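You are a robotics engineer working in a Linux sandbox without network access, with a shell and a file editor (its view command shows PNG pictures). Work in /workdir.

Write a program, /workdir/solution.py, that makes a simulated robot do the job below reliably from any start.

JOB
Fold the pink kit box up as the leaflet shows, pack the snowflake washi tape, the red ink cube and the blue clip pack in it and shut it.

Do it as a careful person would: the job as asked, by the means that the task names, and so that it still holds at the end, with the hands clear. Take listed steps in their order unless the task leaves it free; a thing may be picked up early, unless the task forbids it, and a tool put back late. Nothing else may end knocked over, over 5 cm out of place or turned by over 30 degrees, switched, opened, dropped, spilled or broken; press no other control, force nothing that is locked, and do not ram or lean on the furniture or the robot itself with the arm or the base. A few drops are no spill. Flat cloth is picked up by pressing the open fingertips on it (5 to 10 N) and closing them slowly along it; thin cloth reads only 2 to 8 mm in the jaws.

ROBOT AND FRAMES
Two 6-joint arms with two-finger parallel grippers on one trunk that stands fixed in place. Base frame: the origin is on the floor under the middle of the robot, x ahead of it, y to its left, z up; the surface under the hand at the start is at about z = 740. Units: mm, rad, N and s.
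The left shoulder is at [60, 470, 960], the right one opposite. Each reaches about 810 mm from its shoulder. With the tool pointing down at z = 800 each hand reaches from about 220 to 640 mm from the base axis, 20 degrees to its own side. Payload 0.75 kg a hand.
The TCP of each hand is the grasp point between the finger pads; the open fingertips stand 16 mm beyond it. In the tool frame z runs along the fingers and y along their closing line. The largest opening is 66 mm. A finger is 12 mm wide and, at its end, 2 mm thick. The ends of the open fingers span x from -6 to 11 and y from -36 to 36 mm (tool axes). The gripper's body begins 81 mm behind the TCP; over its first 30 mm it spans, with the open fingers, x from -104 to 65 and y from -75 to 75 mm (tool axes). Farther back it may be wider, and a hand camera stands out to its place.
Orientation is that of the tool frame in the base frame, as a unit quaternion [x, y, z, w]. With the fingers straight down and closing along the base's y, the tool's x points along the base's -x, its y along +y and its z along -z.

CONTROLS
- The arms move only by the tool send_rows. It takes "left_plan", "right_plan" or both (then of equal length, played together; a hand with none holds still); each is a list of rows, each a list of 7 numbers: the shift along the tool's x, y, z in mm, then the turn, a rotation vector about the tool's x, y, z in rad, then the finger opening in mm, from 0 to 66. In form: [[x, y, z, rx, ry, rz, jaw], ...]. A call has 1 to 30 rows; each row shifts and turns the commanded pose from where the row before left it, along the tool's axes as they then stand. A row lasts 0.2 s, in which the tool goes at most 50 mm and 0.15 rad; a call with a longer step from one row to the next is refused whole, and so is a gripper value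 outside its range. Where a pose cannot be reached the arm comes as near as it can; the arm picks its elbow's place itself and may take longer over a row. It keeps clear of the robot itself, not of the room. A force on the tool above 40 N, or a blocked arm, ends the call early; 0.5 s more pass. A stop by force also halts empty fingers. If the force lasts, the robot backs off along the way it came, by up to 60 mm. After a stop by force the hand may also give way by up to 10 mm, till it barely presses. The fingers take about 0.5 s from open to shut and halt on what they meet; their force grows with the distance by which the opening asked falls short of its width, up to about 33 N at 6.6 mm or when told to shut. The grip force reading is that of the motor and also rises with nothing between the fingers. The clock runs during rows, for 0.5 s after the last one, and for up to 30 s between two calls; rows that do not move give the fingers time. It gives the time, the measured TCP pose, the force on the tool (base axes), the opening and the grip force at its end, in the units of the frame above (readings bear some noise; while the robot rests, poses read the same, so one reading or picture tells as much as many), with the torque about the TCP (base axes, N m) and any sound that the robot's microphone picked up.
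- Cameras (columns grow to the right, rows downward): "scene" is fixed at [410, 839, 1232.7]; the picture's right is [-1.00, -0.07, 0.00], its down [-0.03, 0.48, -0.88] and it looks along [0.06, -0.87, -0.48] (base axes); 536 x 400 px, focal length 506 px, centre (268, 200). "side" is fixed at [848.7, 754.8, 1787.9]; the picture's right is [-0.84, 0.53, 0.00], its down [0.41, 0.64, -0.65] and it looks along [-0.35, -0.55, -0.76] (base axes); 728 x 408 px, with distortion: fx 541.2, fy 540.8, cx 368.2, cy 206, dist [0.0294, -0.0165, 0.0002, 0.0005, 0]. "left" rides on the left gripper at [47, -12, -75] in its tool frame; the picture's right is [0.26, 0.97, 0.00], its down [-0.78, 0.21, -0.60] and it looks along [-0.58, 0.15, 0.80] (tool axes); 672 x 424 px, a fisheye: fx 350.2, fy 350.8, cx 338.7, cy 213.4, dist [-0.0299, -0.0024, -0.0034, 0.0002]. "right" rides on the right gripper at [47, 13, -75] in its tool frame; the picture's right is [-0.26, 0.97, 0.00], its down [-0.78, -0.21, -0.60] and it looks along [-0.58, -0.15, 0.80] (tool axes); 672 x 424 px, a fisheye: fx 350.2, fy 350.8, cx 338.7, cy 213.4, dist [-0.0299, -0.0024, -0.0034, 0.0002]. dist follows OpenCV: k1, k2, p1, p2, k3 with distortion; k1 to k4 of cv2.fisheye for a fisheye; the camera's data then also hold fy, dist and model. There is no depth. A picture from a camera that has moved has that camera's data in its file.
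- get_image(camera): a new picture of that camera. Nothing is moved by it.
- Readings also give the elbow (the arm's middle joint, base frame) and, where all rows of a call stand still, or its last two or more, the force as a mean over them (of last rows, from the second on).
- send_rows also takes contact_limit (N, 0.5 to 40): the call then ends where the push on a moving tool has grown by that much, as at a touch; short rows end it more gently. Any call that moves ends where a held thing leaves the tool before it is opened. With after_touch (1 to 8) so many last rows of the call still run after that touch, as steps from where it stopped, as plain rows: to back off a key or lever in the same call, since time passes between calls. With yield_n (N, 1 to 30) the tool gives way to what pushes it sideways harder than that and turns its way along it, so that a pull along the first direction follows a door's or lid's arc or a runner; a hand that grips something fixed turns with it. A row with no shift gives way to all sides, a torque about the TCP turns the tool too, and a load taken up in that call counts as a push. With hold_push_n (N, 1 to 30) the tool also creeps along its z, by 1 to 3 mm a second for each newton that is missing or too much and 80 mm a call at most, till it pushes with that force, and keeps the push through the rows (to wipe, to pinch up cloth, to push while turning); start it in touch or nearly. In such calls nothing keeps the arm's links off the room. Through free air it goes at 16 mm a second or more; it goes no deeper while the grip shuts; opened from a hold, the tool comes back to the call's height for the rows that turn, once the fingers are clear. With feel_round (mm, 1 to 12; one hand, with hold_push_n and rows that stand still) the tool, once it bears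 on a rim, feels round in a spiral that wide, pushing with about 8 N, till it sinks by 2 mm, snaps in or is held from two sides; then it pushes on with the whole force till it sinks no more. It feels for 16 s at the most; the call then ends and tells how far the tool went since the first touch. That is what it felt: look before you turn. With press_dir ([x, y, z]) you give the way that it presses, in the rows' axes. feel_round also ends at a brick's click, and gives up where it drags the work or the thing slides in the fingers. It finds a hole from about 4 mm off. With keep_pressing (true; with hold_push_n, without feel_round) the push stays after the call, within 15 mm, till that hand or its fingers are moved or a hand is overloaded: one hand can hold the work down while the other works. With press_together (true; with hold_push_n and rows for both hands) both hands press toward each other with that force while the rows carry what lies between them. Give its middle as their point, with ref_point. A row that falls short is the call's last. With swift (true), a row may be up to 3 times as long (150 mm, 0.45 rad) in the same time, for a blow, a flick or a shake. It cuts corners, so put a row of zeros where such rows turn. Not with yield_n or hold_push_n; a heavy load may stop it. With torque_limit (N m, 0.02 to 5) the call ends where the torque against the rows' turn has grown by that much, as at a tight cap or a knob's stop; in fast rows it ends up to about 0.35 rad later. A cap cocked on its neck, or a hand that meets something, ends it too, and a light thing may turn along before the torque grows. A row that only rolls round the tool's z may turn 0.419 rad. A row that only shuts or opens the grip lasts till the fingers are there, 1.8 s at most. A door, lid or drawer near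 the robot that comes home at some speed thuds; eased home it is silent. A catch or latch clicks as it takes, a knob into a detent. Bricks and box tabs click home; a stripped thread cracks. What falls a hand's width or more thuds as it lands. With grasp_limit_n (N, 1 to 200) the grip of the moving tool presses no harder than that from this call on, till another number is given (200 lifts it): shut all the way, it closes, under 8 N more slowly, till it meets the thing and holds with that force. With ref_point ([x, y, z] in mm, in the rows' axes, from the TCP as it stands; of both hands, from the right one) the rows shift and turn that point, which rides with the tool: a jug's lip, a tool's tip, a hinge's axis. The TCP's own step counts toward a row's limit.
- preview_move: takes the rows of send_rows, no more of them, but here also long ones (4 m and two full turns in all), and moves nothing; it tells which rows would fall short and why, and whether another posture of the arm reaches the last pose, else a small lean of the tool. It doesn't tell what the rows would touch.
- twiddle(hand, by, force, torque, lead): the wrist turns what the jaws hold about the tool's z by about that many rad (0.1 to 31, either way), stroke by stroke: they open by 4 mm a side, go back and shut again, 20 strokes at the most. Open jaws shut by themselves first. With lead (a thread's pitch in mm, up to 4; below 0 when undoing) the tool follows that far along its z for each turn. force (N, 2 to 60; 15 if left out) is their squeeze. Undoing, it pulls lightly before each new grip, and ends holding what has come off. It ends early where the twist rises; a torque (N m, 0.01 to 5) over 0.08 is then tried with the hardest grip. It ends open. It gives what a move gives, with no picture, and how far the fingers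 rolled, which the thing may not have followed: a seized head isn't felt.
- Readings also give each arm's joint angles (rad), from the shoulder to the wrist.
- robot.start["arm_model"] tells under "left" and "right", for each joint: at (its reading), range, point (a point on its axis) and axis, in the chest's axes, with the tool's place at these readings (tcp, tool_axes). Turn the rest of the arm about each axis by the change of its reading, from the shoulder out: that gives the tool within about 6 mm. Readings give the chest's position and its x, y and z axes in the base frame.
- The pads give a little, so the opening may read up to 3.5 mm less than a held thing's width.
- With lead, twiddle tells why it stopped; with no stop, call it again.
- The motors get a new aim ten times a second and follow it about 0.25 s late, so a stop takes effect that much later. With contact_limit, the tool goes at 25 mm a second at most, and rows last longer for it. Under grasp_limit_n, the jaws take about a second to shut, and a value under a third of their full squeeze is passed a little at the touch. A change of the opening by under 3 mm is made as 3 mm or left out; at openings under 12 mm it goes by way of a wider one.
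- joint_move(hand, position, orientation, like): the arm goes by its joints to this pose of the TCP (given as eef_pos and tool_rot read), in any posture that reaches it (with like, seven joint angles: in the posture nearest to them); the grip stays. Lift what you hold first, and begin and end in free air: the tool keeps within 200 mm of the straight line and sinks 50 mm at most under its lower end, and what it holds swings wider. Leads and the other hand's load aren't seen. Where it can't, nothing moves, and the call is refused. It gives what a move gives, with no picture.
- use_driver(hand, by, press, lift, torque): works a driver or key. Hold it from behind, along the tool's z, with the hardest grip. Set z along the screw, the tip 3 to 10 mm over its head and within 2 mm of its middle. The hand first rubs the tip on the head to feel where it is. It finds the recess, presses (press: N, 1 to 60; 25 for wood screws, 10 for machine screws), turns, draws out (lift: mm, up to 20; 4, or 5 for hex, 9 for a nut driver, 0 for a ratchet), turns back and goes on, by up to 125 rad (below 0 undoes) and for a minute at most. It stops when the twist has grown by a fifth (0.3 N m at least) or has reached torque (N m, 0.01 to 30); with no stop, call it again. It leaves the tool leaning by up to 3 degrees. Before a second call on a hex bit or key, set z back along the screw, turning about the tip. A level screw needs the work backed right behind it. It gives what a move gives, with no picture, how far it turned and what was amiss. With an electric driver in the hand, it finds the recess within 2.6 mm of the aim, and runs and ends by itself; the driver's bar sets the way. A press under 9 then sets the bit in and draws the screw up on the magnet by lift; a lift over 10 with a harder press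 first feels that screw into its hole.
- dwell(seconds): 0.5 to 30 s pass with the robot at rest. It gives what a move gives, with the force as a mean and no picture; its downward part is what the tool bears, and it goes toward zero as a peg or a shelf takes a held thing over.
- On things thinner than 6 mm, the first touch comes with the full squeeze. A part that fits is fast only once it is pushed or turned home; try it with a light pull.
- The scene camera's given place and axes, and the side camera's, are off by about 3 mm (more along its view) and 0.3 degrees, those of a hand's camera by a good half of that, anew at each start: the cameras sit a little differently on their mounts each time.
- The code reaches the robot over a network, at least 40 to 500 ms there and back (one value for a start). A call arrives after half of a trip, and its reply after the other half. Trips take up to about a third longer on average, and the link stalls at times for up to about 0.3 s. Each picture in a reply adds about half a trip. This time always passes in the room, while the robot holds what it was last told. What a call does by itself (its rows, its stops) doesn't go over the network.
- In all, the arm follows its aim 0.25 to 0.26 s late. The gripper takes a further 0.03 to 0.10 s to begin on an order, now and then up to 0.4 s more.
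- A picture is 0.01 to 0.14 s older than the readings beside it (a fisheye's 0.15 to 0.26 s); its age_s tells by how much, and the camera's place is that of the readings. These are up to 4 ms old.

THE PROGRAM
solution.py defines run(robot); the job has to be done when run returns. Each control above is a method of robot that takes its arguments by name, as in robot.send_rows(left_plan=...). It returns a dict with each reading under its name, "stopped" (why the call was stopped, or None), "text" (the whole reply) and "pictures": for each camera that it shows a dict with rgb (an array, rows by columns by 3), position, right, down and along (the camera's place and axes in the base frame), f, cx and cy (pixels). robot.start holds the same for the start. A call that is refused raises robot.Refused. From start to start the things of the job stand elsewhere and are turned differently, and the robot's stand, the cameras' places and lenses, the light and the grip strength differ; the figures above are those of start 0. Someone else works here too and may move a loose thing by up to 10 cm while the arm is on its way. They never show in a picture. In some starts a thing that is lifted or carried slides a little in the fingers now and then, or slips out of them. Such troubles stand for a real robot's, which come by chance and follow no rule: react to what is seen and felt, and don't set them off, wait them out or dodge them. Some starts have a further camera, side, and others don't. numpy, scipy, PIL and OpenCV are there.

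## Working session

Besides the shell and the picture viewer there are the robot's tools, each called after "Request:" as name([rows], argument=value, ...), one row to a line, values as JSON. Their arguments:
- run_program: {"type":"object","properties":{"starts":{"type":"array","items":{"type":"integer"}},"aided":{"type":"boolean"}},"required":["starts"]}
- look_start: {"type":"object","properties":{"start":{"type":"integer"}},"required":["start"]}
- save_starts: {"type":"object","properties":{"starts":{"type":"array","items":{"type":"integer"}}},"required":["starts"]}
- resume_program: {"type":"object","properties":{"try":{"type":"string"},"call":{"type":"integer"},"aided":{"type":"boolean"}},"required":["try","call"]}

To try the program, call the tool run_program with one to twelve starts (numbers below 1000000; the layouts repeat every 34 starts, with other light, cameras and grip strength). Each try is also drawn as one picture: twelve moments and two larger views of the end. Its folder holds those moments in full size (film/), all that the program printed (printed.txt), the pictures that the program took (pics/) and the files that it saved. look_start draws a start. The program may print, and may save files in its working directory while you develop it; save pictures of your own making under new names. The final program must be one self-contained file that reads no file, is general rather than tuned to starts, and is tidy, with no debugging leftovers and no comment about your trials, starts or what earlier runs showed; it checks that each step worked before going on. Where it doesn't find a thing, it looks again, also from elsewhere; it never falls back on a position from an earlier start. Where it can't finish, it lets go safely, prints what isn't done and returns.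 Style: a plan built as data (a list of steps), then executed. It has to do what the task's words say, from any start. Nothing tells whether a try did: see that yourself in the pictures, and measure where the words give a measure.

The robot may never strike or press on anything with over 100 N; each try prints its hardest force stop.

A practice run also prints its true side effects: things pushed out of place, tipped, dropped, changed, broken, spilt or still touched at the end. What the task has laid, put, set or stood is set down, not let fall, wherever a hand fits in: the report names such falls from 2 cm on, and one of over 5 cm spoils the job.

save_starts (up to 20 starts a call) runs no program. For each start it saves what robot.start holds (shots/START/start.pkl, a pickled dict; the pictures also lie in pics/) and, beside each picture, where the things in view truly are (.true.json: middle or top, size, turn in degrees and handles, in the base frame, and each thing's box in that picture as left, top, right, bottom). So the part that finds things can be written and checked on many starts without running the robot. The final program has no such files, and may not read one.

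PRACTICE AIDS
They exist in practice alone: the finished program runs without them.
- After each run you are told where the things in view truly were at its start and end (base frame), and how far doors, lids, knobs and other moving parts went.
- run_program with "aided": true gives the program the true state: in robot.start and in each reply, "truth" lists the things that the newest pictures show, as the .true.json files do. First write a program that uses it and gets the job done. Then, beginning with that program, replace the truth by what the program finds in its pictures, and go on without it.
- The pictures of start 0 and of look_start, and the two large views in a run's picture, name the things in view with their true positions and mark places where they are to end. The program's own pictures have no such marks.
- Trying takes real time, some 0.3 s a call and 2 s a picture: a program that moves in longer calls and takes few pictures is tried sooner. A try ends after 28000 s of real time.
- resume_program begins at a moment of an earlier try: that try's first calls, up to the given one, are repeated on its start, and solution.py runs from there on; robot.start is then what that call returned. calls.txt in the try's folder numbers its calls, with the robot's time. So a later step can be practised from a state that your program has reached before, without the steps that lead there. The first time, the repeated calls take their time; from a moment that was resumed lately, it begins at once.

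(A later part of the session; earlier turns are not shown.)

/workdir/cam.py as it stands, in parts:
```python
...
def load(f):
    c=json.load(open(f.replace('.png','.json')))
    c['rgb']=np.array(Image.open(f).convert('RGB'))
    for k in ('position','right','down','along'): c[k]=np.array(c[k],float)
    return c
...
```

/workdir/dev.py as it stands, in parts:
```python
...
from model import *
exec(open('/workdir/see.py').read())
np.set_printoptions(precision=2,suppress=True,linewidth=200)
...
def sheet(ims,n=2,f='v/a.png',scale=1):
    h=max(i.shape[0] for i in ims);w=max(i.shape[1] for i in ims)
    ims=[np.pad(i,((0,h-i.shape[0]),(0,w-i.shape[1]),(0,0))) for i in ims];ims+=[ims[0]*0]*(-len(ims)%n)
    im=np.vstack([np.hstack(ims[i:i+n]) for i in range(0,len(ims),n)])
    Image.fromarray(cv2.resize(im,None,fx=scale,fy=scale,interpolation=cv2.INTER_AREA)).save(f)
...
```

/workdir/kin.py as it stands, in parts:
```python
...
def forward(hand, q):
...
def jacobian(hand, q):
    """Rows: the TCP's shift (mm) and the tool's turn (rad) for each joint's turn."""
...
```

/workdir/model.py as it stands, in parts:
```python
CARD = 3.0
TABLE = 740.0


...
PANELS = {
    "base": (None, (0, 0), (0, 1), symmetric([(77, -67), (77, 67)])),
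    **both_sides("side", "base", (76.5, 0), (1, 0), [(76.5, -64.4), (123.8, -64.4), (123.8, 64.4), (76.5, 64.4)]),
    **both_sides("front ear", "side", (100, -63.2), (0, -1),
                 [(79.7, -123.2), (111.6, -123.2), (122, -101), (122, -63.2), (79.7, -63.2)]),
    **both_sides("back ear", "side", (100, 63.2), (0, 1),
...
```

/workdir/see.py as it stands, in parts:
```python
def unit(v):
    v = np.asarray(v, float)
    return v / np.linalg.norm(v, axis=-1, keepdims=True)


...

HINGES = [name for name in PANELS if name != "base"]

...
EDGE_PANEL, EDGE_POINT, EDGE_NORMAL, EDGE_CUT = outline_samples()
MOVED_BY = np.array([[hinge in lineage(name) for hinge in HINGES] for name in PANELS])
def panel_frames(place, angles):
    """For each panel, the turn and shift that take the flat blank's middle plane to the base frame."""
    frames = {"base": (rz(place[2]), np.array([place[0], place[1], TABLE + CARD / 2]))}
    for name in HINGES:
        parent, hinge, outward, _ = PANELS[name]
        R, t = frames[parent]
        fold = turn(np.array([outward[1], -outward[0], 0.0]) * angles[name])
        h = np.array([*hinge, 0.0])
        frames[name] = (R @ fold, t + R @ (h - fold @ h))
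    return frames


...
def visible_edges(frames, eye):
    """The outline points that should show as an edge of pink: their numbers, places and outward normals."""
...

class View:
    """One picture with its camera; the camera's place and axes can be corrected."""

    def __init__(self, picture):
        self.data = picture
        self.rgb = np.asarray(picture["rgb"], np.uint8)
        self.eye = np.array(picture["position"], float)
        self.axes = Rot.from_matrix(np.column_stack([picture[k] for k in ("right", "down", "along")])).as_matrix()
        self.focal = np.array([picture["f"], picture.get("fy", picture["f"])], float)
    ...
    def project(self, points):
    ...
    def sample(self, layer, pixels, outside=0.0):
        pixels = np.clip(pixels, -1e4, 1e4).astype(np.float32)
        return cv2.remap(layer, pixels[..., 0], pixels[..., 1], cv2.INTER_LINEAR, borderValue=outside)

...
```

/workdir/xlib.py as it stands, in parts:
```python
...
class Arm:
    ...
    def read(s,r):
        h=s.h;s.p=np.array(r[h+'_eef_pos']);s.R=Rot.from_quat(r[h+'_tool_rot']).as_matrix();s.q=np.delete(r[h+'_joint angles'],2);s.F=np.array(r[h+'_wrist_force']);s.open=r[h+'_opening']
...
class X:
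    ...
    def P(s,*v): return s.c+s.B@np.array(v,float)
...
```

```bash
cd /workdir; cat >> see.py <<'E'

    def ray(self, pixels):
        """The direction in the base frame that each pixel looks along."""
        pixels = np.asarray(pixels, float)
        target = (pixels - self.centre) / self.focal
        flat = target.copy()
        fisheye = self.data.get("model") == "fisheye"
        for _ in range(10):
            r = np.linalg.norm(flat, axis=-1, keepdims=True) + 1e-9
            c = np.concatenate([flat * np.sin(r) / r, np.cos(r)] if fisheye else [flat, r * 0 + 1], -1)
            way = c @ self.axes.T
            flat = flat + (pixels - self.project(self.eye + 100 * way)) / self.focal
        return unit(way)

    def on_level(self, pixels, z):
        way = self.ray(pixels)
        return self.eye + way * ((z - self.eye[2]) / way[..., 2])[..., None]
E
cat > t5.py <<'E'
from dev import *
ims=[];A={}
for s in range(34):
    st=pickle.load(open(f'shots/{s}/start.pkl','rb'))
    for h in('left','right'):
        v=View(st['pictures'][h]);p=np.array(st[h+'_eef_pos']);R=Rot.from_quat(st[h+'_tool_rot']).as_matrix()
        v.eye=R.T@(v.eye-p);v.axes=R.T@v.axes;o=st[h+'_opening']/2;row=[]
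        for sg in(-1,1):
            gx,gz=np.meshgrid(np.arange(-20,20,.2),np.arange(24,-16,-.2));P=np.stack([gx,gx*0+sg*o,gz],-1)
            im=v.sample(v.rgb,v.project(P))
            g=im.max(2).astype(float);bg=np.median(g[:15]);dark=g<(bg+40)/2
            rows=np.flatnonzero(dark[:,60:140].sum(1)>8)
            if len(rows) and bg>100:
                r=rows[0];c=np.flatnonzero(dark[r+25]);row+=[24-.2*r,-20+.2*c[0],-20+.2*c[-1]]
            if s<3:
                im=np.clip(im*1.8,0,255).astype(np.uint8);cv2.line(im,(0,40),(200,40),(255,0,0));cv2.line(im,(100,0),(100,200),(255,0,0));ims.append(im)
        if len(row)==6: A.setdefault(h,[]).append(row)
        if s<4: print(s,h,v.eye,v.axes[:,2],v.focal,v.centre,np.array(row))
for h in A: print(h,len(A[h]),np.median(A[h],0),np.percentile(A[h],84,0)-np.median(A[h],0),np.median(A[h],0)-np.percentile(A[h],16,0))
sheet(ims,4)
E
python t5.py
```

```text
0 left [ 47.18 -12.73 -75.38] [-0.58  0.15  0.8 ] [350.2 350.8] [338.7 213.4] [17.6 -2.6  9.6 18.4 -4.   8.4]
0 right [ 47.7   13.17 -75.85] [-0.58 -0.15  0.8 ] [350.2 350.8] [338.7 213.4] [15.4 -1.6 11.2 12.6  0.6 12.8]
1 left [ 47.2  -12.68 -75.1 ] [-0.58  0.16  0.8 ] [350.2 350.8] [338.7 213.4] [13.2  0.2 12.2 19.2 -3.6  9.2]
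1 right [ 47.1   13.29 -75.83] [-0.58 -0.15  0.8 ] [350.2 350.8] [338.7 213.4] [10.4  0.6 12.8 21.4 -4.2  8.8]
2 left [ 46.96 -12.12 -75.67] [-0.58  0.15  0.8 ] [350.2 350.8] [338.7 213.4] [15.4 -0.2 12.  17.  -1.4 11. ]
2 right [ 46.81  12.38 -75.42] [-0.58 -0.15  0.8 ] [350.2 350.8] [338.7 213.4] [11.8 -0.6 11.8 23.  -5.6  7.4]
3 left [ 47.38 -12.77 -75.36] [-0.58  0.15  0.8 ] [350.2 350.8] [338.7 213.4] [ 9.8  1.8 13.2 20.4 -4.6  8.4]
3 right [ 47.43  12.22 -75.27] [-0.58 -0.15  0.8 ] [350.2 350.8] [338.7 213.4] [17.4 -2.  10.6 18.2 -1.6 10.6]
left 34 [13.9 -0.2 11.8 17.  -2.3 10.3] [5.84 2.54 2.54 3.34 1.84 2.24] [5.24 2.8  2.2  1.54 1.99 1.84]
right 34 [15.3 -1.6 11.  17.2 -1.7 11. ] [2.99 0.94 0.8  5.34 2.7  2.34] [2.04 1.63 1.63 4.54 3.04 2.89]
```

View /workdir/v/a.png

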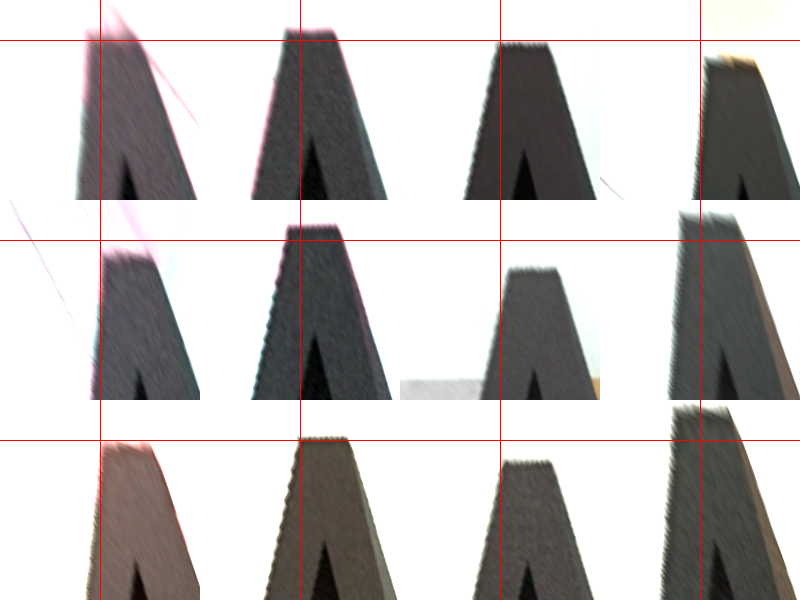

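```bash
cd /workdir
cat > t6.py <<'E'
from dev import *
L=pickle.load(open('v/looks6.pkl','rb'))
for h in('left','right'):
    D=[l for l in L if l['h']==h]
    q=np.array([l['q'] for l in D]);e=np.array([l['cq']-l['q'] for l in D])*1e3;c=np.array([l['cq'] for l in D]);d=np.diff(c,axis=0);q=q[1:];e=e[1:]
    G=[]
    for qq in q:
        J=jacobian(h,qq);p,R=forward(h,qq);G.append((J[:3]+np.cross(J[3:].T,-R[:,2]*150).T)[2]/1000)
    G=np.array(G)
    for j in range(6):
        ok=abs(d[:,j])>.04;A=np.c_[np.ones(len(q)),np.sign(d[:,j]),G[:,j]-G[:,j].mean()][ok]
        x=np.linalg.lstsq(A,e[ok,j],rcond=1e-4)[0];print(h,j,x,'res',(e[ok,j]-A@x).std().round(2),'g',G[:,j].mean().round(3),G[:,j].std().round(3))
E
python t6.py; python - <<'E'
import pickle
s=pickle.load(open('/workdir/shots/6/start.pkl','rb'));print([k for k in s]);print(s['text'][:1500])
E
```

```text
left 0 [1.04 4.2  0.  ] res 1.88 g -0.0 0.0
left 1 [-19.37  14.23  40.7 ] res 1.86 g -0.486 0.047
left 2 [-11.35   8.52   4.84] res 3.62 g -0.272 0.019
left 3 [  0.03   3.13 140.67] res 2.52 g -0.001 0.013
left 4 [  0.89   2.18 233.66] res 3.77 g -0.001 0.009
left 5 [ 1.84  6.08 -0.  ] res 3.67 g 0.0 0.0
right 0 [-0.02  4.56  0.  ] res 2.05 g -0.0 0.0
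right 1 [-25.01  15.16  30.99] res 4.4 g -0.541 0.041
right 2 [-8.71 12.22 88.03] res 6.54 g -0.292 0.019
right 3 [  0.72   3.85 336.66] res 3.45 g -0.0 0.01
right 4 [ -1.92   5.1  130.43] res 4.6 g -0.01 0.009
right 5 [0.83 6.69 0.  ] res 4.6 g 0.0 0.0
['stopped', 'text', 't', 'left_eef_pos', 'left_tool_rot', 'left_wrist_force', 'left_wrist_torque', 'left_opening', 'left_finger_force', 'left_joint angles', 'left_elbow', 'right_eef_pos', 'right_tool_rot', 'right_wrist_force', 'right_wrist_torque', 'right_opening', 'right_finger_force', 'right_joint angles', 'right_elbow', 'chest position', 'chest axes', 'pictures', 'arm_model']
t: 0.0
left_eef_pos: [279.2, 76.5, 1068.1]
left_tool_rot: [0.003, 1.0, 0.009, -0.006]
left_wrist_force: [-0.9, 0.7, 0.5]
left_wrist_torque: [-0.01, -0.01, 0.0]
left_opening: 65.9
left_finger_force: 0.0
left_joint angles: [1.061, 0.349, 0.0, 1.068, 0.002, 1.747, 1.056]
left_elbow: [137.1, 332.0, 1222.0]
right_eef_pos: [434.6, -339.3, 1059.1]
right_tool_rot: [-0.001, 1.0, -0.003, -0.01]
right_wrist_force: [-0.5, -0.4, 0.0]
right_wrist_torque: [0.01, 0.01, -0.02]
right_opening: 65.9
right_finger_force: 0.0
right_joint angles: [0.335, 0.14, 0.0, 1.398, 0.002, 1.625, 0.332]
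right_elbow: [155.0, -436.9, 1248.9]
chest position: [-0.1, -0.0, 960.1]
chest axes: [[1.0, 0.0, 0.0], [0.0, 1.0, 0.0], [0.0, 0.0, 1.0]]
```

```bash
cd /workdir; cat > t7.py <<'E'
from dev import *
# plate edge: apparent x of the dark boundary on the table plane against camera place
A=[];b=[]
for s in range(34):
    st=pickle.load(open(f'shots/{s}/start.pkl','rb'));v=View(st['pictures']['side'])
    if v.eye[0]>200: continue
    xs=np.arange(330,100,-1.);res=[]
    for y in np.arange(-150,300,25):
        uv=v.project(np.c_[xs,xs*0+y,xs*0+740])[None];g=v.sample(v.rgb,uv)[0].astype(float).max(1)
        if g[0]>110 and g.min()<90: res.append(xs[np.argmax(g<(g[0]+70)/2)])
    if len(res)>8: xa=np.median(res);k=(xa-v.eye[0])/(v.eye[2]-740);A.append([1,k]);b.append(xa);print(s,v.eye.round(),xa,round(k,2),np.std(res).round())
print(np.linalg.lstsq(np.array(A),np.array(b),rcond=None)[0])
ims=[View(pickle.load(open(f'shots/{s}/start.pkl','rb'))['pictures'][c]).rgb for s,c in((1,'side'),(28,'side'),(3,'side'),(13,'scene'))]
sheet(ims,2,scale=.9)
E
python t7.py
```

```text
5 [-124. -386. 1590.] 218.0 0.4 35.0
8 [-122. -295. 1420.] 301.0 0.62 45.0
9 [-130. 1024. 2207.] 237.0 0.25 42.0
10 [ -28.  993. 1530.] 209.5 0.3 38.0
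12 [  86.  690. 1446.] 226.0 0.2 42.0
15 [-571. 1792. 1950.] 281.0 0.7 27.0
17 [  73. 1347. 1887.] 193.5 0.11 50.0
18 [-126. 1414. 1773.] 234.0 0.35 33.0
21 [  58.  736. 1325.] 200.0 0.24 40.0
23 [  15.  775. 1394.] 225.0 0.32 43.0
26 [-135. -292. 1526.] 223.0 0.46 36.0
28 [-499. -552. 1497.] 271.0 1.02 11.0
30 [ -37. -436. 1512.] 206.0 0.31 26.0
32 [ 102.  998. 1690.] 183.0 0.08 53.0
33 [  74. 1422. 1842.] 228.0 0.14 0.0
[191.19 103.15]
```

View /workdir/v/a.png

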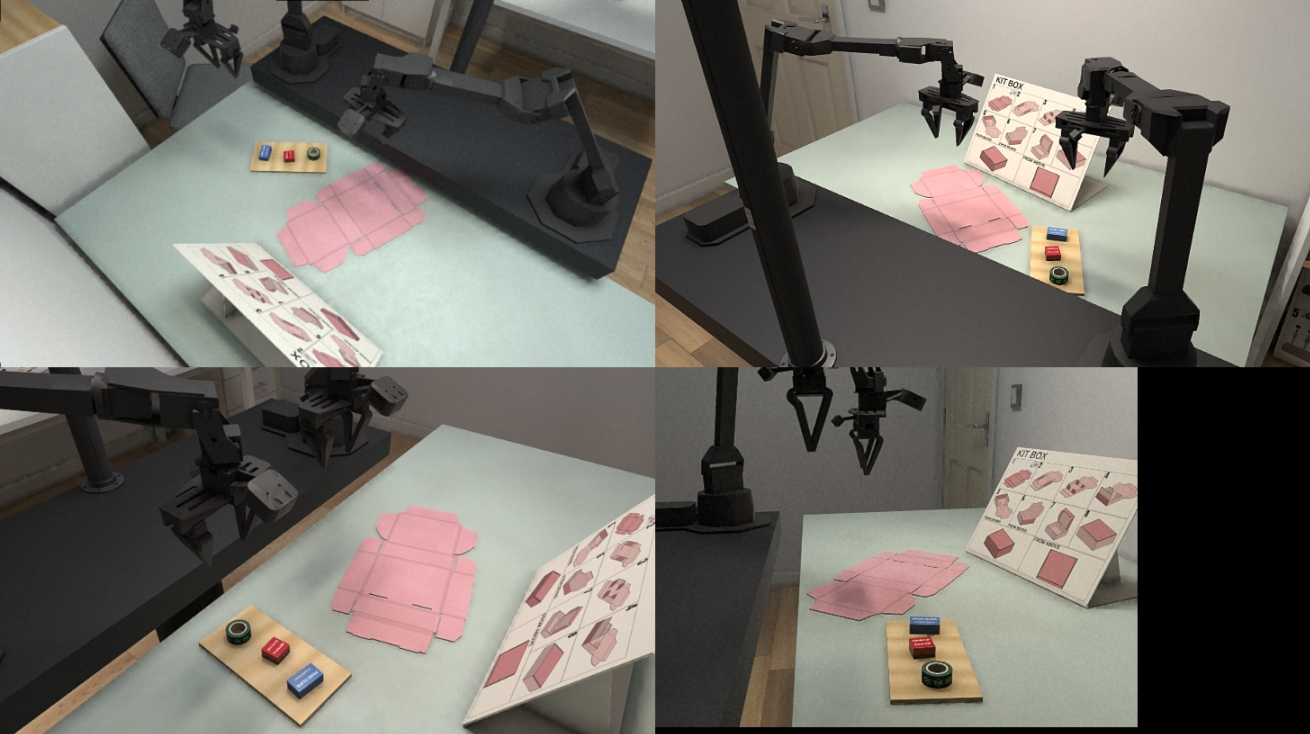

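```bash
cd /workdir
mkdir -p src; cat > src/a_kin.py <<'E'
"""Folds the pink kit box as its leaflet shows, packs the three goods and shuts the lid."""

from dataclasses import dataclass, field, replace

import cv2
import numpy as np
from scipy.spatial.transform import Rotation

UP = np.array([0.0, 0.0, 1.0])
TABLE = 740.0


def unit(v):
    v = np.asarray(v, float)
    return v / (np.linalg.norm(v, axis=-1, keepdims=True) + 1e-12)


def turn(v):
    return Rotation.from_rotvec(v).as_matrix()


def rotvec(R):
    return Rotation.from_matrix(R).as_rotvec()


def ry(a):
    c, s = np.cos(a), np.sin(a)
    return np.array([[c, 0, s], [0, 1, 0], [-s, 0, c]])


def rz(a):
    c, s = np.cos(a), np.sin(a)
    return np.array([[c, -s, 0], [s, c, 0], [0, 0, 1]])


def wrap(a):
    return (a + np.pi) % (2 * np.pi) - np.pi


def sin(degrees):
    return np.sin(np.radians(degrees))


def cos(degrees):
    return np.cos(np.radians(degrees))


# ---------------------------------------------------------------- The arms' geometry

HANDS = ("left", "right")
UPPER_ARM, UPPER_BEND, FOREARM, HAND = 305.8, 0.1962, 300.0, 199.8
SHOULDER = {"left": np.array([60.0, 470.0, 960.0]), "right": np.array([60.0, -470.0, 960.0])}
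MIRROR = {"left": -1.0, "right": 1.0}
JOINT_LOW = np.array([-2.9, -1.7, 0.36, -2.9, 0.2, -2.9])
JOINT_HIGH = np.array([2.9, 1.19, 3.0, 2.9, 2.14, 2.9])
TIPS = np.array([4.5, 0.0, 16.0])
WIDE = 66.0


def forward(hand, q):
    """The place of the point between the fingertips, and the tool's axes."""
    m = MIRROR[hand]
    base = rz(m * q[0])
    elbow = SHOULDER[hand] + base @ ry(q[1] + UPPER_BEND)[:, 2] * UPPER_ARM
    fore = base @ ry(q[1] + q[2])
    R = fore @ rz(m * q[3]) @ ry(q[4]) @ rz(m * q[5])
    return elbow + fore[:, 2] * FOREARM + R @ (TIPS + UP * HAND), R


def inverse(hand, p, R):
    """The joint angles for a pose of the fingertips; beyond reach the arm is left stretched."""
    m = MIRROR[hand]
    w = p - R @ (TIPS + UP * HAND) - SHOULDER[hand]
    azimuth = np.arctan2(w[1], w[0])
    c = min(1.0, (w @ w - UPPER_ARM ** 2 - FOREARM ** 2) / (2 * UPPER_ARM * FOREARM))
    bend = np.arccos(c)
    lift = np.arctan2(np.hypot(w[0], w[1]), w[2]) - np.arctan2(FOREARM * np.sin(bend), UPPER_ARM + FOREARM * c)
    M = (rz(azimuth) @ ry(lift + bend)).T @ R
    return np.array([m * azimuth, lift - UPPER_BEND, bend + UPPER_BEND, m * np.arctan2(M[1, 2], M[0, 2]),
                     np.arccos(np.clip(M[2, 2], -1, 1)), m * np.arctan2(M[2, 1], -M[2, 0])])


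def jacobian(hand, q, point):
    """For each joint's turn, the shift of a point that rides with the tool, and the tool's turn."""
    m = MIRROR[hand]
    base = rz(m * q[0])
    elbow = SHOULDER[hand] + base @ ry(q[1] + UPPER_BEND)[:, 2] * UPPER_ARM
    fore = base @ ry(q[1] + q[2])
    wrist = elbow + fore[:, 2] * FOREARM
    rolled = fore @ rz(m * q[3])
    axes = np.array([m * UP, base[:, 1], base[:, 1], m * fore[:, 2], rolled[:, 1], m * (rolled @ ry(q[4]))[:, 2]])
    pivots = np.array([SHOULDER[hand]] * 2 + [elbow] + [wrist] * 3)
    return np.vstack([np.cross(axes, point - pivots).T, axes.T])


def tool_axes(pointing, closing):
    z = unit(pointing)
    y = unit(closing - z * (z @ closing))
    return np.column_stack([np.cross(y, z), y, z])
E
python - <<'E'
s=open('/workdir/model.py').read().replace('TABLE = 740.0\n','')
t=open('/workdir/see.py').read()
box=t[t.index('HINGES ='):t.index('class View')]
box=box.replace("* angles[name])","* np.radians(angles[name]))")
open('/workdir/src/b_box.py','w').write('# ---------------------------------------------------------------- The box\n\n'+s.rstrip()+'\n'+box.rstrip()+'\n')
E
cat > src/c_see.py <<'E'
# ---------------------------------------------------------------- Pictures

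class View:
    """One picture with its camera, whose place and axes can be corrected."""

    def __init__(self, camera, picture):
        self.camera, self.data = camera, picture
        self.rgb = np.asarray(picture["rgb"], np.uint8)
        axes = np.column_stack([picture[k] for k in ("right", "down", "along")])
        self.given = np.array(picture["position"], float), Rotation.from_matrix(axes).as_matrix()
        self.eye, self.axes = self.given
        self.focal = np.array([picture["f"], picture.get("fy", picture["f"])], float)
        self.centre = np.array([picture["cx"], picture["cy"]], float)
        self.smooth = cv2.GaussianBlur(self.rgb.astype(np.float32), (0, 0), 0.7)
        r, g, b = self.smooth.transpose(2, 0, 1)
        self.pink = r + 0.7 * b - 1.7 * g
        self.hue = self.pink / (r + 25)
        self.bright = np.maximum(r, g)
        dark = (self.bright < 75) & (self.hue < 0.2) | (self.bright < 45)
        dark = cv2.morphologyEx(dark.astype(np.uint8), cv2.MORPH_OPEN, np.ones((7, 7), np.uint8))
        self.hidden = cv2.dilate(dark, np.ones((7, 7), np.uint8)).astype(np.float32)
        self.card = ((self.hue > 0.13) & (g > 0.4 * r) & (r > 0.9 * b)).astype(np.float32)

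    def project(self, points):
        c = (np.asarray(points, float) - self.eye) @ self.axes
        k = self.data.get("dist")
        if self.data.get("model") == "fisheye":
            r = np.hypot(c[..., 0], c[..., 1]) + 1e-9
            a = np.arctan2(r, c[..., 2])
            bent = a * np.polyval([*k[::-1], 1], np.minimum(a * a, 1.7))
            return c[..., :2] * (bent / r)[..., None] * self.focal + self.centre
        xy = c[..., :2] / np.maximum(c[..., 2:], 1.0)
        if k is not None:
            x, y = np.clip(xy[..., 0], -1, 1), np.clip(xy[..., 1], -1, 1)
            r2 = x * x + y * y
            xy = xy * np.polyval([k[4], k[1], k[0], 1], r2)[..., None] + np.stack(
                [2 * k[2] * x * y + k[3] * (r2 + 2 * x * x), k[2] * (r2 + 2 * y * y) + 2 * k[3] * x * y], -1)
        return xy * self.focal + self.centre

    def sample(self, layer, pixels, outside=0.0):
        pixels = np.clip(pixels, -1e4, 1e4).astype(np.float32)
        return cv2.remap(layer, pixels[..., 0], pixels[..., 1], cv2.INTER_LINEAR, borderValue=outside)

    def cross_lines(self, points, along, across, span):
        """Lines of pixels across edges, and how far each edge moves on its line as its point moves."""
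        uv = self.project(points)
        tangent = unit(self.project(points + along) - uv)
        normal = np.c_[tangent[:, 1], -tangent[:, 0]]
        normal *= np.sign((normal * (self.project(points + across) - uv)).sum(1))[:, None]
        gradient = np.stack([((self.project(points + 0.1 * e) - uv) * normal).sum(1) * 10 for e in np.eye(3)], 1)
        return uv[:, None] + normal[:, None] * np.arange(-span - 2, span + 3)[:, None], gradient

    def card_edges(self, frames, span):
        """Finds the card's edges near where they are expected: the outline points' numbers and places, the
        misses in pixels, their gradients, and how many points were in plain view."""
        index, points, along, across = visible_edges(frames, self.eye)
        if not len(index):
            return index, points, np.zeros(0), points, 0
        lines, gradient = self.cross_lines(points, along, across, span)
        pink, clear = self.sample(self.pink, lines), self.sample(self.hidden, lines, 1.0) == 0
        usable = clear[:, 2:-2] & (self.sample(self.hue, lines)[:, :-4] > 0.13)
        miss, strength = steepest_drop(pink, usable / (np.maximum(pink[:, 1:-3], 0) + 25))
        found = strength > 0.17
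        return index[found], points[found], miss[found], gradient[found], int(clear[:, span + 2].sum())

    def silhouette(self, frames):
        mask = np.zeros(self.card.shape, np.uint8)
        for i, (R, t) in enumerate(frames.values()):
            outline = self.project(EDGE_POINT[EDGE_PANEL == i] @ R.T + t)
            cv2.fillPoly(mask, [np.clip(outline, -4000, 4000).round().astype(np.int32)], 1)
        return mask

    def agreement(self, frames):
        """Pink pixels that the box would cover, less the others that it would cover."""
        return float((self.silhouette(frames) * (1 - self.hidden) * (2 * self.card - 1)).sum())


def steepest_drop(profiles, weight):
    """Where each profile drops most, preferring its middle: pixels from the middle, and the weighted drop."""
    drop = profiles[:, :-2] - profiles[:, 2:]
    span = drop.shape[1] // 2 - 1
    steps = np.arange(-span, span + 1)
    score = drop[:, 1:-1] * weight * np.exp(-0.5 * (steps / span) ** 2)
    rows, best = np.arange(len(score)), score.argmax(1)
    a, b, c = (drop[rows, best + i] for i in range(3))
    return steps[best] + np.clip(0.5 * (a - c) / np.minimum(a - 2 * b + c, -1e-6), -1, 1), score[rows, best]


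def table_grid(step):
    x, y = np.meshgrid(np.arange(60, 860, step), np.arange(-560, 760, step), indexing="ij")
    return np.stack([x, y, np.full(x.shape, TABLE + CARD)], -1)


def search_box(views, angles, near):
    """The place on the whole table where the box, folded to these angles, best covers the pink in the views."""
    step, half = 4, 75
    grid = table_grid(step)
    maps = []
    for view in views:
        pixels = view.project(grid)
        seen = (1 - view.sample(view.hidden, pixels, 1.0)) * (2 * view.sample(view.card, pixels) - 1)
        maps.append(np.pad(seen, half))
    best = (-np.inf, None)
    for yaw in np.radians(np.arange(-180, 180, 5)):
        frames, score = panel_frames((*near, yaw), angles), 0
        for view, seen in zip(views, maps):
            shadow = np.zeros((2 * half + 1,) * 2, np.float32)
            for name, (R, t) in frames.items():
                rays = np.insert(np.array(PANELS[name][3], float), 2, 0, 1) @ R.T + t - view.eye
                cast = view.eye + rays * ((TABLE + CARD - view.eye[2]) / np.minimum(rays[:, 2:], -20))
                cv2.fillPoly(shadow, [((cast[:, :2] - near) / step + half).round()[:, ::-1].astype(np.int32)], 1)
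            score = score + cv2.matchTemplate(seen, shadow, cv2.TM_CCORR)
        i, j = np.unravel_index(score.argmax(), score.shape)
        best = max(best, (score[i, j] * step ** 2, (*grid[i, j, :2], yaw)))
    return best


# ---------------------------------------------------------------- What is known of the box and the arms

OFFSETS = {"left": slice(0, 6), "right": slice(12, 18)}
MOUNT = {"left": slice(6, 12), "right": slice(18, 24)}
PLACE, FOLDS, JITTER = slice(24, 27), slice(27, 41), slice(41, 47)
ARM_DOUBT = np.r_[np.radians([2.5, 1, 1, 4, 1.5, 4]), [2.0] * 3, np.radians([0.2] * 3)]
FINGER_EDGES = [((0.7, 16.0), (8.3, 16.0), (0, 1)), ((-0.8, 14.5), (-4.2, -4.0), (-1, 0))]


class Belief:
    """A Kalman filter over the joints' offsets, the hand cameras' mounts, the box's place and its folds."""

    def __init__(self, mounts):
        self.mounts = mounts
        self.x = np.zeros(FOLDS.stop)
        self.P = np.diag(np.r_[ARM_DOUBT, ARM_DOUBT, 10, 10, 0.1, [0.3] * len(HINGES)] ** 2)

    @property
    def place(self):
        return self.x[PLACE].copy()

    @property
    def angles(self):
        return dict(zip(HINGES, self.x[FOLDS]))

    def frames(self, x=None):
        x = self.x if x is None else x
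        return panel_frames(x[PLACE], dict(zip(HINGES, x[FOLDS])))

    def reset(self, i, value, doubt):
        self.x[i] = value
        self.P[i, :] = self.P[:, i] = 0
        self.P[i, i] = doubt ** 2

    def expect_place(self, place, doubt):
        for i, (value, sd) in enumerate(zip(place, (doubt, doubt, doubt / 120))):
            self.reset(PLACE.start + i, value, sd)

    def expect_fold(self, name, angle, doubt):
        self.reset(FOLDS.start + HINGES.index(name), angle, doubt)

    def aim(self, view, x=None):
        """Corrects the view's camera, and gives its shift and turn for each element of the state."""
        x = np.r_[self.x, np.zeros(6)] if x is None else x
        twist = np.zeros((6, len(x)))
        twist[:, JITTER] = np.eye(6)
        eye, axes = view.given
        if view.camera in HANDS:
            hand = view.camera
            shift, held = self.mounts[hand]
            R = axes @ held.T
            q = inverse(hand, eye - R @ shift, R) + x[OFFSETS[hand]]
            p, R = forward(hand, q)
            eye, axes = p + R @ (shift + x[MOUNT[hand]][:3]), R @ turn(x[MOUNT[hand]][3:]) @ held
            twist[:, OFFSETS[hand]] = jacobian(hand, q, eye)
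            twist[:, MOUNT[hand]] = np.kron(np.eye(2), R)
        view.eye, view.axes = eye + x[JITTER][:3], turn(x[JITTER][3:]) @ axes
        return twist

    def measure_mount(self, view, opening):
        """Corrects a hand camera's mount by where its picture shows the fingers."""
        hand = view.camera
        ends = [(np.array([a[0], s * opening / 2, a[1]]), np.array([b[0], s * opening / 2, b[1]]), [n[0], 0, n[1]])
                for a, b, n in FINGER_EDGES for s in (-1, 1)]
        points = np.concatenate([np.linspace(a, b, 8) for a, b, _ in ends]) - TIPS
        along = np.repeat([unit(b - a) for a, b, _ in ends], 8, 0)
        across = np.repeat([n for _, _, n in ends], 8, 0)
        shift, view.axes = self.mounts[hand]
        prior, error = np.eye(3) / 4, np.zeros(3)
        for span in (22, 14, 8, 4, 4):
            view.eye = shift + error
            lines, gradient = view.cross_lines(points, along, across, span)
            bright = view.sample(view.bright, lines)
            miss, strength = steepest_drop(-bright, bright[:, :-4] < 100)
            weight = (strength > 12) / (1 + (4 * miss / span) ** 2) / 8
            information = gradient.T @ (gradient * weight[:, None]) + prior
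            error += np.linalg.solve(information, -gradient.T @ (weight * miss) - prior @ error)
        seen = ((strength > 12) & (abs(miss) < 1.5)).reshape(4, 8).mean(1).min() > 0.6
        if seen:
            for i in range(3):
                self.reset(MOUNT[hand].start + i, error[i], 0.5)
        return seen

    def fit(self, view, start, spans):
        """Fits the state to the card's edges in a view: the state, its information, and how many of the
        points in plain view lie on an edge, of how many."""
        jitter = (0.8, 0.15) if view.camera in HANDS else (4.0, 0.35)
        prior = np.zeros((JITTER.stop,) * 2)
        prior[:FOLDS.stop, :FOLDS.stop] = np.linalg.inv(self.P)
        prior[JITTER, JITTER] = np.diag(np.repeat([jitter[0], np.radians(jitter[1])], 3) ** -2.0)
        mean, x = np.r_[self.x, np.zeros(6)], np.r_[start, np.zeros(6)]
        for span in spans:
            twist, frames = self.aim(view, x), self.frames(x)
            index, points, miss, gradient, clear = view.card_edges(frames, span)
            J = -np.c_[gradient, np.cross(points - view.eye, gradient)] @ twist
            J[:, PLACE] = np.c_[gradient[:, :2], np.cross(points - frames["base"][1], gradient)[:, 2]]
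            for k, name in enumerate(HINGES):
                (R, t), (_, hinge, outward, _) = frames[name], PANELS[name]
                motion = np.cross(R @ [outward[1], -outward[0], 0], points - R @ [*hinge, 0] - t)
                J[:, FOLDS.start + k] = np.radians((motion * gradient).sum(1)) * MOVED_BY[EDGE_PANEL[index], k]
            scale, change = max(0.8, span / 4), np.zeros(len(x))
            for _ in range(4):
                weight = 0.15 / (scale ** 2 + (miss - J @ change) ** 2)
                information = prior + J.T @ (J * weight[:, None])
                change = np.linalg.solve(information, J.T @ (weight * miss) + prior @ (mean - x))
            x = x + change
        return x, information, int((abs(miss) < 1.5).sum()), clear

    def update(self, view, guesses=({},)):
        """Takes in a view, starting from the best of some guesses at folds; tells whether the box fitted."""
        if view.camera in HANDS:
            drift = np.arange(len(self.x))[OFFSETS[view.camera]]
            self.P[drift, drift] += np.radians([0.06, 0.04, 0.04, 0.1, 0.1, 0.1]) ** 2
        before, fits = (self.x.copy(), self.P.copy()), []
        for guess in guesses:
            self.x, self.P = before[0].copy(), before[1].copy()
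            for name, angle in guess.items():
                self.expect_fold(name, angle, 12.0)
            x, information, good, clear = self.fit(view, self.x, (48, 40, 32, 24, 18, 12, 8, 5, 4, 3))
            self.aim(view, x)
            fits.append((view.agreement(self.frames(x)) + 60 * (2 * good - clear), x, information, good, clear))
        _, x, information, good, clear = max(fits, key=lambda fit: fit[0])
        self.quality = good, clear
        if good < max(25, 0.6 * clear):
            self.x, self.P = before
            self.aim(view)
            return False
        self.x, self.P = x[:FOLDS.stop], np.linalg.inv(information)[:FOLDS.stop, :FOLDS.stop]
        self.aim(view, x)
        return True
E
cat > off.py <<'E'
"offline helpers"
import glob,pickle,json,sys,time
for f in sorted(glob.glob('/workdir/src/*.py')): exec(compile(open(f).read(),f,'exec'))
from PIL import Image
np.set_printoptions(precision=2,suppress=True,linewidth=200)
FLAT={n:0. for n in HINGES}
def draw(v,frames,span=4):
    im=v.rgb.copy();i,p,_,_=visible_edges(frames,v.eye)
    for u in v.project(p):
        if abs(u).max()<2000: cv2.circle(im,tuple((u*8).astype(int)),7,(0,0,255),-1,cv2.LINE_AA,3)
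    i,p,m,g,n=v.card_edges(frames,span)
    for u,mm in zip(v.project(p),m): cv2.circle(im,tuple((u*8).astype(int)),8,(0,200,0) if abs(mm)<1.5 else (255,120,0),-1,cv2.LINE_AA,3)
    return im
def sheet(ims,n=2,f='v/a.png',scale=1):
    h=max(i.shape[0] for i in ims);w=max(i.shape[1] for i in ims)
    ims=[np.pad(i,((0,h-i.shape[0]),(0,w-i.shape[1]),(0,0))) for i in ims];ims+=[ims[0]*0]*(-len(ims)%n)
    im=np.vstack([np.hstack(ims[i:i+n]) for i in range(0,len(ims),n)])
    Image.fromarray(cv2.resize(im,None,fx=scale,fy=scale,interpolation=cv2.INTER_AREA)).save(f)
def shot(s): return pickle.load(open(f'/workdir/shots/{s}/start.pkl','rb'))
def mounts_of(st):
    M={}
    for h in HANDS:
        v=View(h,st['pictures'][h]);R=Rotation.from_quat(st[h+'_tool_rot']).as_matrix();p=np.array(st[h+'_eef_pos'])+R@TIPS
        M[h]=(R.T@(v.eye-p),R.T@v.axes)
    return M
E
cat > t8.py <<'E'
exec(open('off.py').read())
poses=json.load(open('poses.json'));E=[];t=time.time();D=[]
for s in range(34):
    st=shot(s);b=Belief(mounts_of(st));o=[]
    for h in HANDS:
        ok=b.measure_mount(View(h,st['pictures'][h]),st[h+'_opening']);o.append(ok)
        if ok: E.append(b.x[MOUNT[h]][:3].copy())
    r=[]
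    for cams in(('scene','side'),('scene',)):
        V=[View(c,st['pictures'][c]) for c in cams];sc,pl=search_box(V,FLAT,np.array([400,180.]));d=np.array(pl)-poses[str(s)];r.append((round(sc/1000),d[:2].round().tolist(),round(np.degrees(wrap(d[2])))))
    if not all(o) or any(abs(x[2])>5 or max(map(abs,x[1]))>10 for x in r) or s<3: print(s,o,r)
print(len(E),np.mean(E,0),np.std(E,0),time.time()-t)
L=pickle.load(open('runs/016_start6/looks.pkl','rb'));st=shot(6);b=Belief(mounts_of(st))
for h in HANDS: b.measure_mount(View(h,st['pictures'][h]),st[h+'_opening']);print(b.x[MOUNT[h]])
b.expect_place(search_box([View(c,st['pictures'][c]) for c in('scene','side')],FLAT,np.array([400,180.]))[1],8)
for k in(0,8,15,20,22,30,39,42,3,33):
    l=L[k];v=View(l['h'],l['pic']);h=l['h'];q=l['q'];p0,R0=forward(h,q+b.x[OFFSETS[h]]);pl=b.place;t=time.time();ok=b.update(v);p1,R1=forward(h,q+b.x[OFFSETS[h]])
    print(k,h,ok,b.quality,b.place*[1,1,57.3],'tip jump',p1-p0-np.r_[b.place[:2]-pl[:2],0],np.degrees(rotvec(R1@R0.T)),np.degrees(b.x[OFFSETS[h]]).round(1),round(time.time()-t,2))
E
python t8.py
```

```text
0 [np.True_, np.True_] [(176, [-3.0, -2.0], 1), (89, [1.0, 2.0], 1)]
1 [np.True_, np.True_] [(174, [1.0, -1.0], 1), (89, [1.0, -1.0], 1)]
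2 [np.True_, np.True_] [(173, [1.0, -5.0], 2), (90, [1.0, -13.0], 2)]
10 [np.True_, np.True_] [(24, [-5.0, -3.0], 0), (0, [207.0, -727.0], -145)]
11 [np.True_, np.True_] [(165, [0.0, 0.0], 1), (84, [-4.0, 12.0], 1)]
12 [np.True_, np.True_] [(181, [2.0, 5.0], 0), (95, [6.0, 13.0], 0)]
13 [np.True_, np.False_] [(159, [3.0, 3.0], -2), (87, [3.0, 3.0], -2)]
14 [np.True_, np.True_] [(174, [-6.0, 4.0], -2), (87, [-6.0, 12.0], -2)]
27 [np.True_, np.True_] [(173, [3.0, 4.0], 0), (92, [3.0, 16.0], 0)]
31 [np.True_, np.True_] [(165, [2.0, -9.0], 0), (89, [2.0, -13.0], 0)]
67 [0.38 0.28 0.04] [1.36 1.15 1.51] 11.366199254989624
[ 0.75  0.6  -0.04  0.    0.    0.  ]
[ 1.12  0.89 -0.9   0.    0.    0.  ]
0 left True (219, 216) [466.3   77.56 -32.8 ] tip jump [ 9.21 -5.74 11.77] [-3.9   2.32  5.8 ] [-1.9 -0.3 -0.2  5.5  0.5  1. ] 0.06
8 left True (221, 222) [466.78  76.89 -33.03] tip jump [ 0.91  2.04 -1.14] [0.31 0.39 0.1 ] [-2.2 -0.  -0.5  5.6  0.7  0.6] 0.06
15 left True (240, 238) [466.96  76.73 -32.91] tip jump [-1.97 -2.01 -1.21] [ 0.03  0.28 -0.34] [-1.9  0.3 -0.8  5.7  1.   0.6] 0.06
20 left True (226, 232) [466.56  76.99 -32.8 ] tip jump [0.88 0.38 0.19] [-0.04  0.09  0.34] [-2.   0.2 -0.8  5.8  1.1  0.8] 0.06
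22 right True (233, 234) [470.62  81.2  -32.18] tip jump [ 3.63 -8.67  2.63] [ 0.1  -0.13 -3.21] [-0.9 -0.4  0.1 -0.7 -0.1  2.8] 0.06
30 right True (175, 180) [468.3   79.64 -32.66] tip jump [-4.47  5.87 -2.46] [-0.2   0.17 -0.3 ] [-0.  -0.5  0.8 -0.9 -0.7  3.9] 0.06
39 right True (246, 246) [468.65  80.2  -32.63] tip jump [-0.13  0.45 -0.44] [ 0.21 -0.15  0.1 ] [-0.  -0.4  0.9 -0.7 -1.1  3.7] 0.06
42 right True (154, 160) [468.38  79.98 -32.68] tip jump [-0.22  0.63  0.18] [-0.1  -0.09  0.18] [ 0.1 -0.4  0.8 -0.9 -1.   3.7] 0.06
3 left True (253, 255) [468.33  80.14 -32.72] tip jump [ 0.15 -0.56  0.71] [-0.12 -0.17 -0.1 ] [-2.4 -0.  -0.6  5.8  0.9  0.4] 0.06
33 right True (247, 259) [467.73  79.17 -32.76] tip jump [-1.36  2.67 -1.25] [0.22 0.15 0.21] [ 0.2 -0.5  1.2 -0.7 -1.3  3.7] 0.06
```

```bash
cd /workdir; cat > t9.py <<'E'
exec(open('off.py').read())
poses=json.load(open('poses.json'));rows=[]
for s in range(34):
    st=shot(s);F=panel_frames(poses[str(s)],FLAT)
    for c in('scene','side','left','right'):
        v=View(c,st['pictures'][c]);m=v.silhouette(F);k=np.ones((9,9) if c in('scene','side') else (61,61),np.uint8)
        ins=(cv2.erode(m,k)>0)&(v.hidden==0);out=(cv2.dilate(m,k,iterations=2)>0)&(cv2.dilate(m,k)==0)&(v.hidden==0)
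        if ins.sum()>300 and out.sum()>300: rows.append((np.median(v.hue[ins]),np.percentile(v.hue[ins],10),np.median(v.hue[out]),s,c,np.median(v.rgb[ins],0),np.median(v.rgb[out],0)))
rows.sort(key=lambda r:r[0])
for r in rows[:9]+rows[-2:]: print(np.array(r[:3]),*r[3:])
rows.sort(key=lambda r:r[2])
for r in rows[:2]+rows[-4:]: print(np.array(r[:3]),*r[3:])
E
python t9.py
```

```text
[ 0.05  0.   -0.  ] 10 scene [255. 247. 254.] [255. 255. 254.]
[ 0.13  0.1  -0.03] 10 left [255. 220. 225.] [244. 241. 229.]
[ 0.14  0.09 -0.04] 8 right [255. 219. 225.] [246. 241. 224.]
[ 0.17  0.1  -0.02] 4 left [255. 216. 229.] [245. 252. 250.]
[ 0.17  0.13 -0.07] 8 side [255. 200. 191.] [236. 235. 207.]
[ 0.18  0.13 -0.01] 19 left [255. 206. 209.] [255. 255. 250.]
[ 0.19  0.1  -0.03] 11 left [255. 200. 198.] [250. 244. 226.]
[ 0.19  0.18 -0.04] 6 right [255. 210. 225.] [229. 236. 232.]
[ 0.2   0.18 -0.05] 4 right [230. 187. 197.] [201. 208. 202.]
[ 0.3   0.29 -0.02] 12 scene [206. 136. 133.] [173. 164. 147.]
[0.36 0.36 0.07] 5 left [181. 122. 146.] [172. 164. 177.]
[ 0.22  0.21 -0.13] 1 left [193. 156. 172.] [189. 207. 209.]
[ 0.24  0.23 -0.11] 1 side [217. 163. 169.] [185. 199. 190.]
[ 0.05  0.   -0.  ] 10 scene [255. 247. 254.] [255. 255. 254.]
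[ 0.22  0.19 -0.  ] 33 right [255. 209. 231.] [255. 255. 255.]
[0.28 0.26 0.02] 7 right [228. 159. 163.] [233. 199. 159.]
[0.36 0.36 0.07] 5 left [181. 122. 146.] [172. 164. 177.]
```

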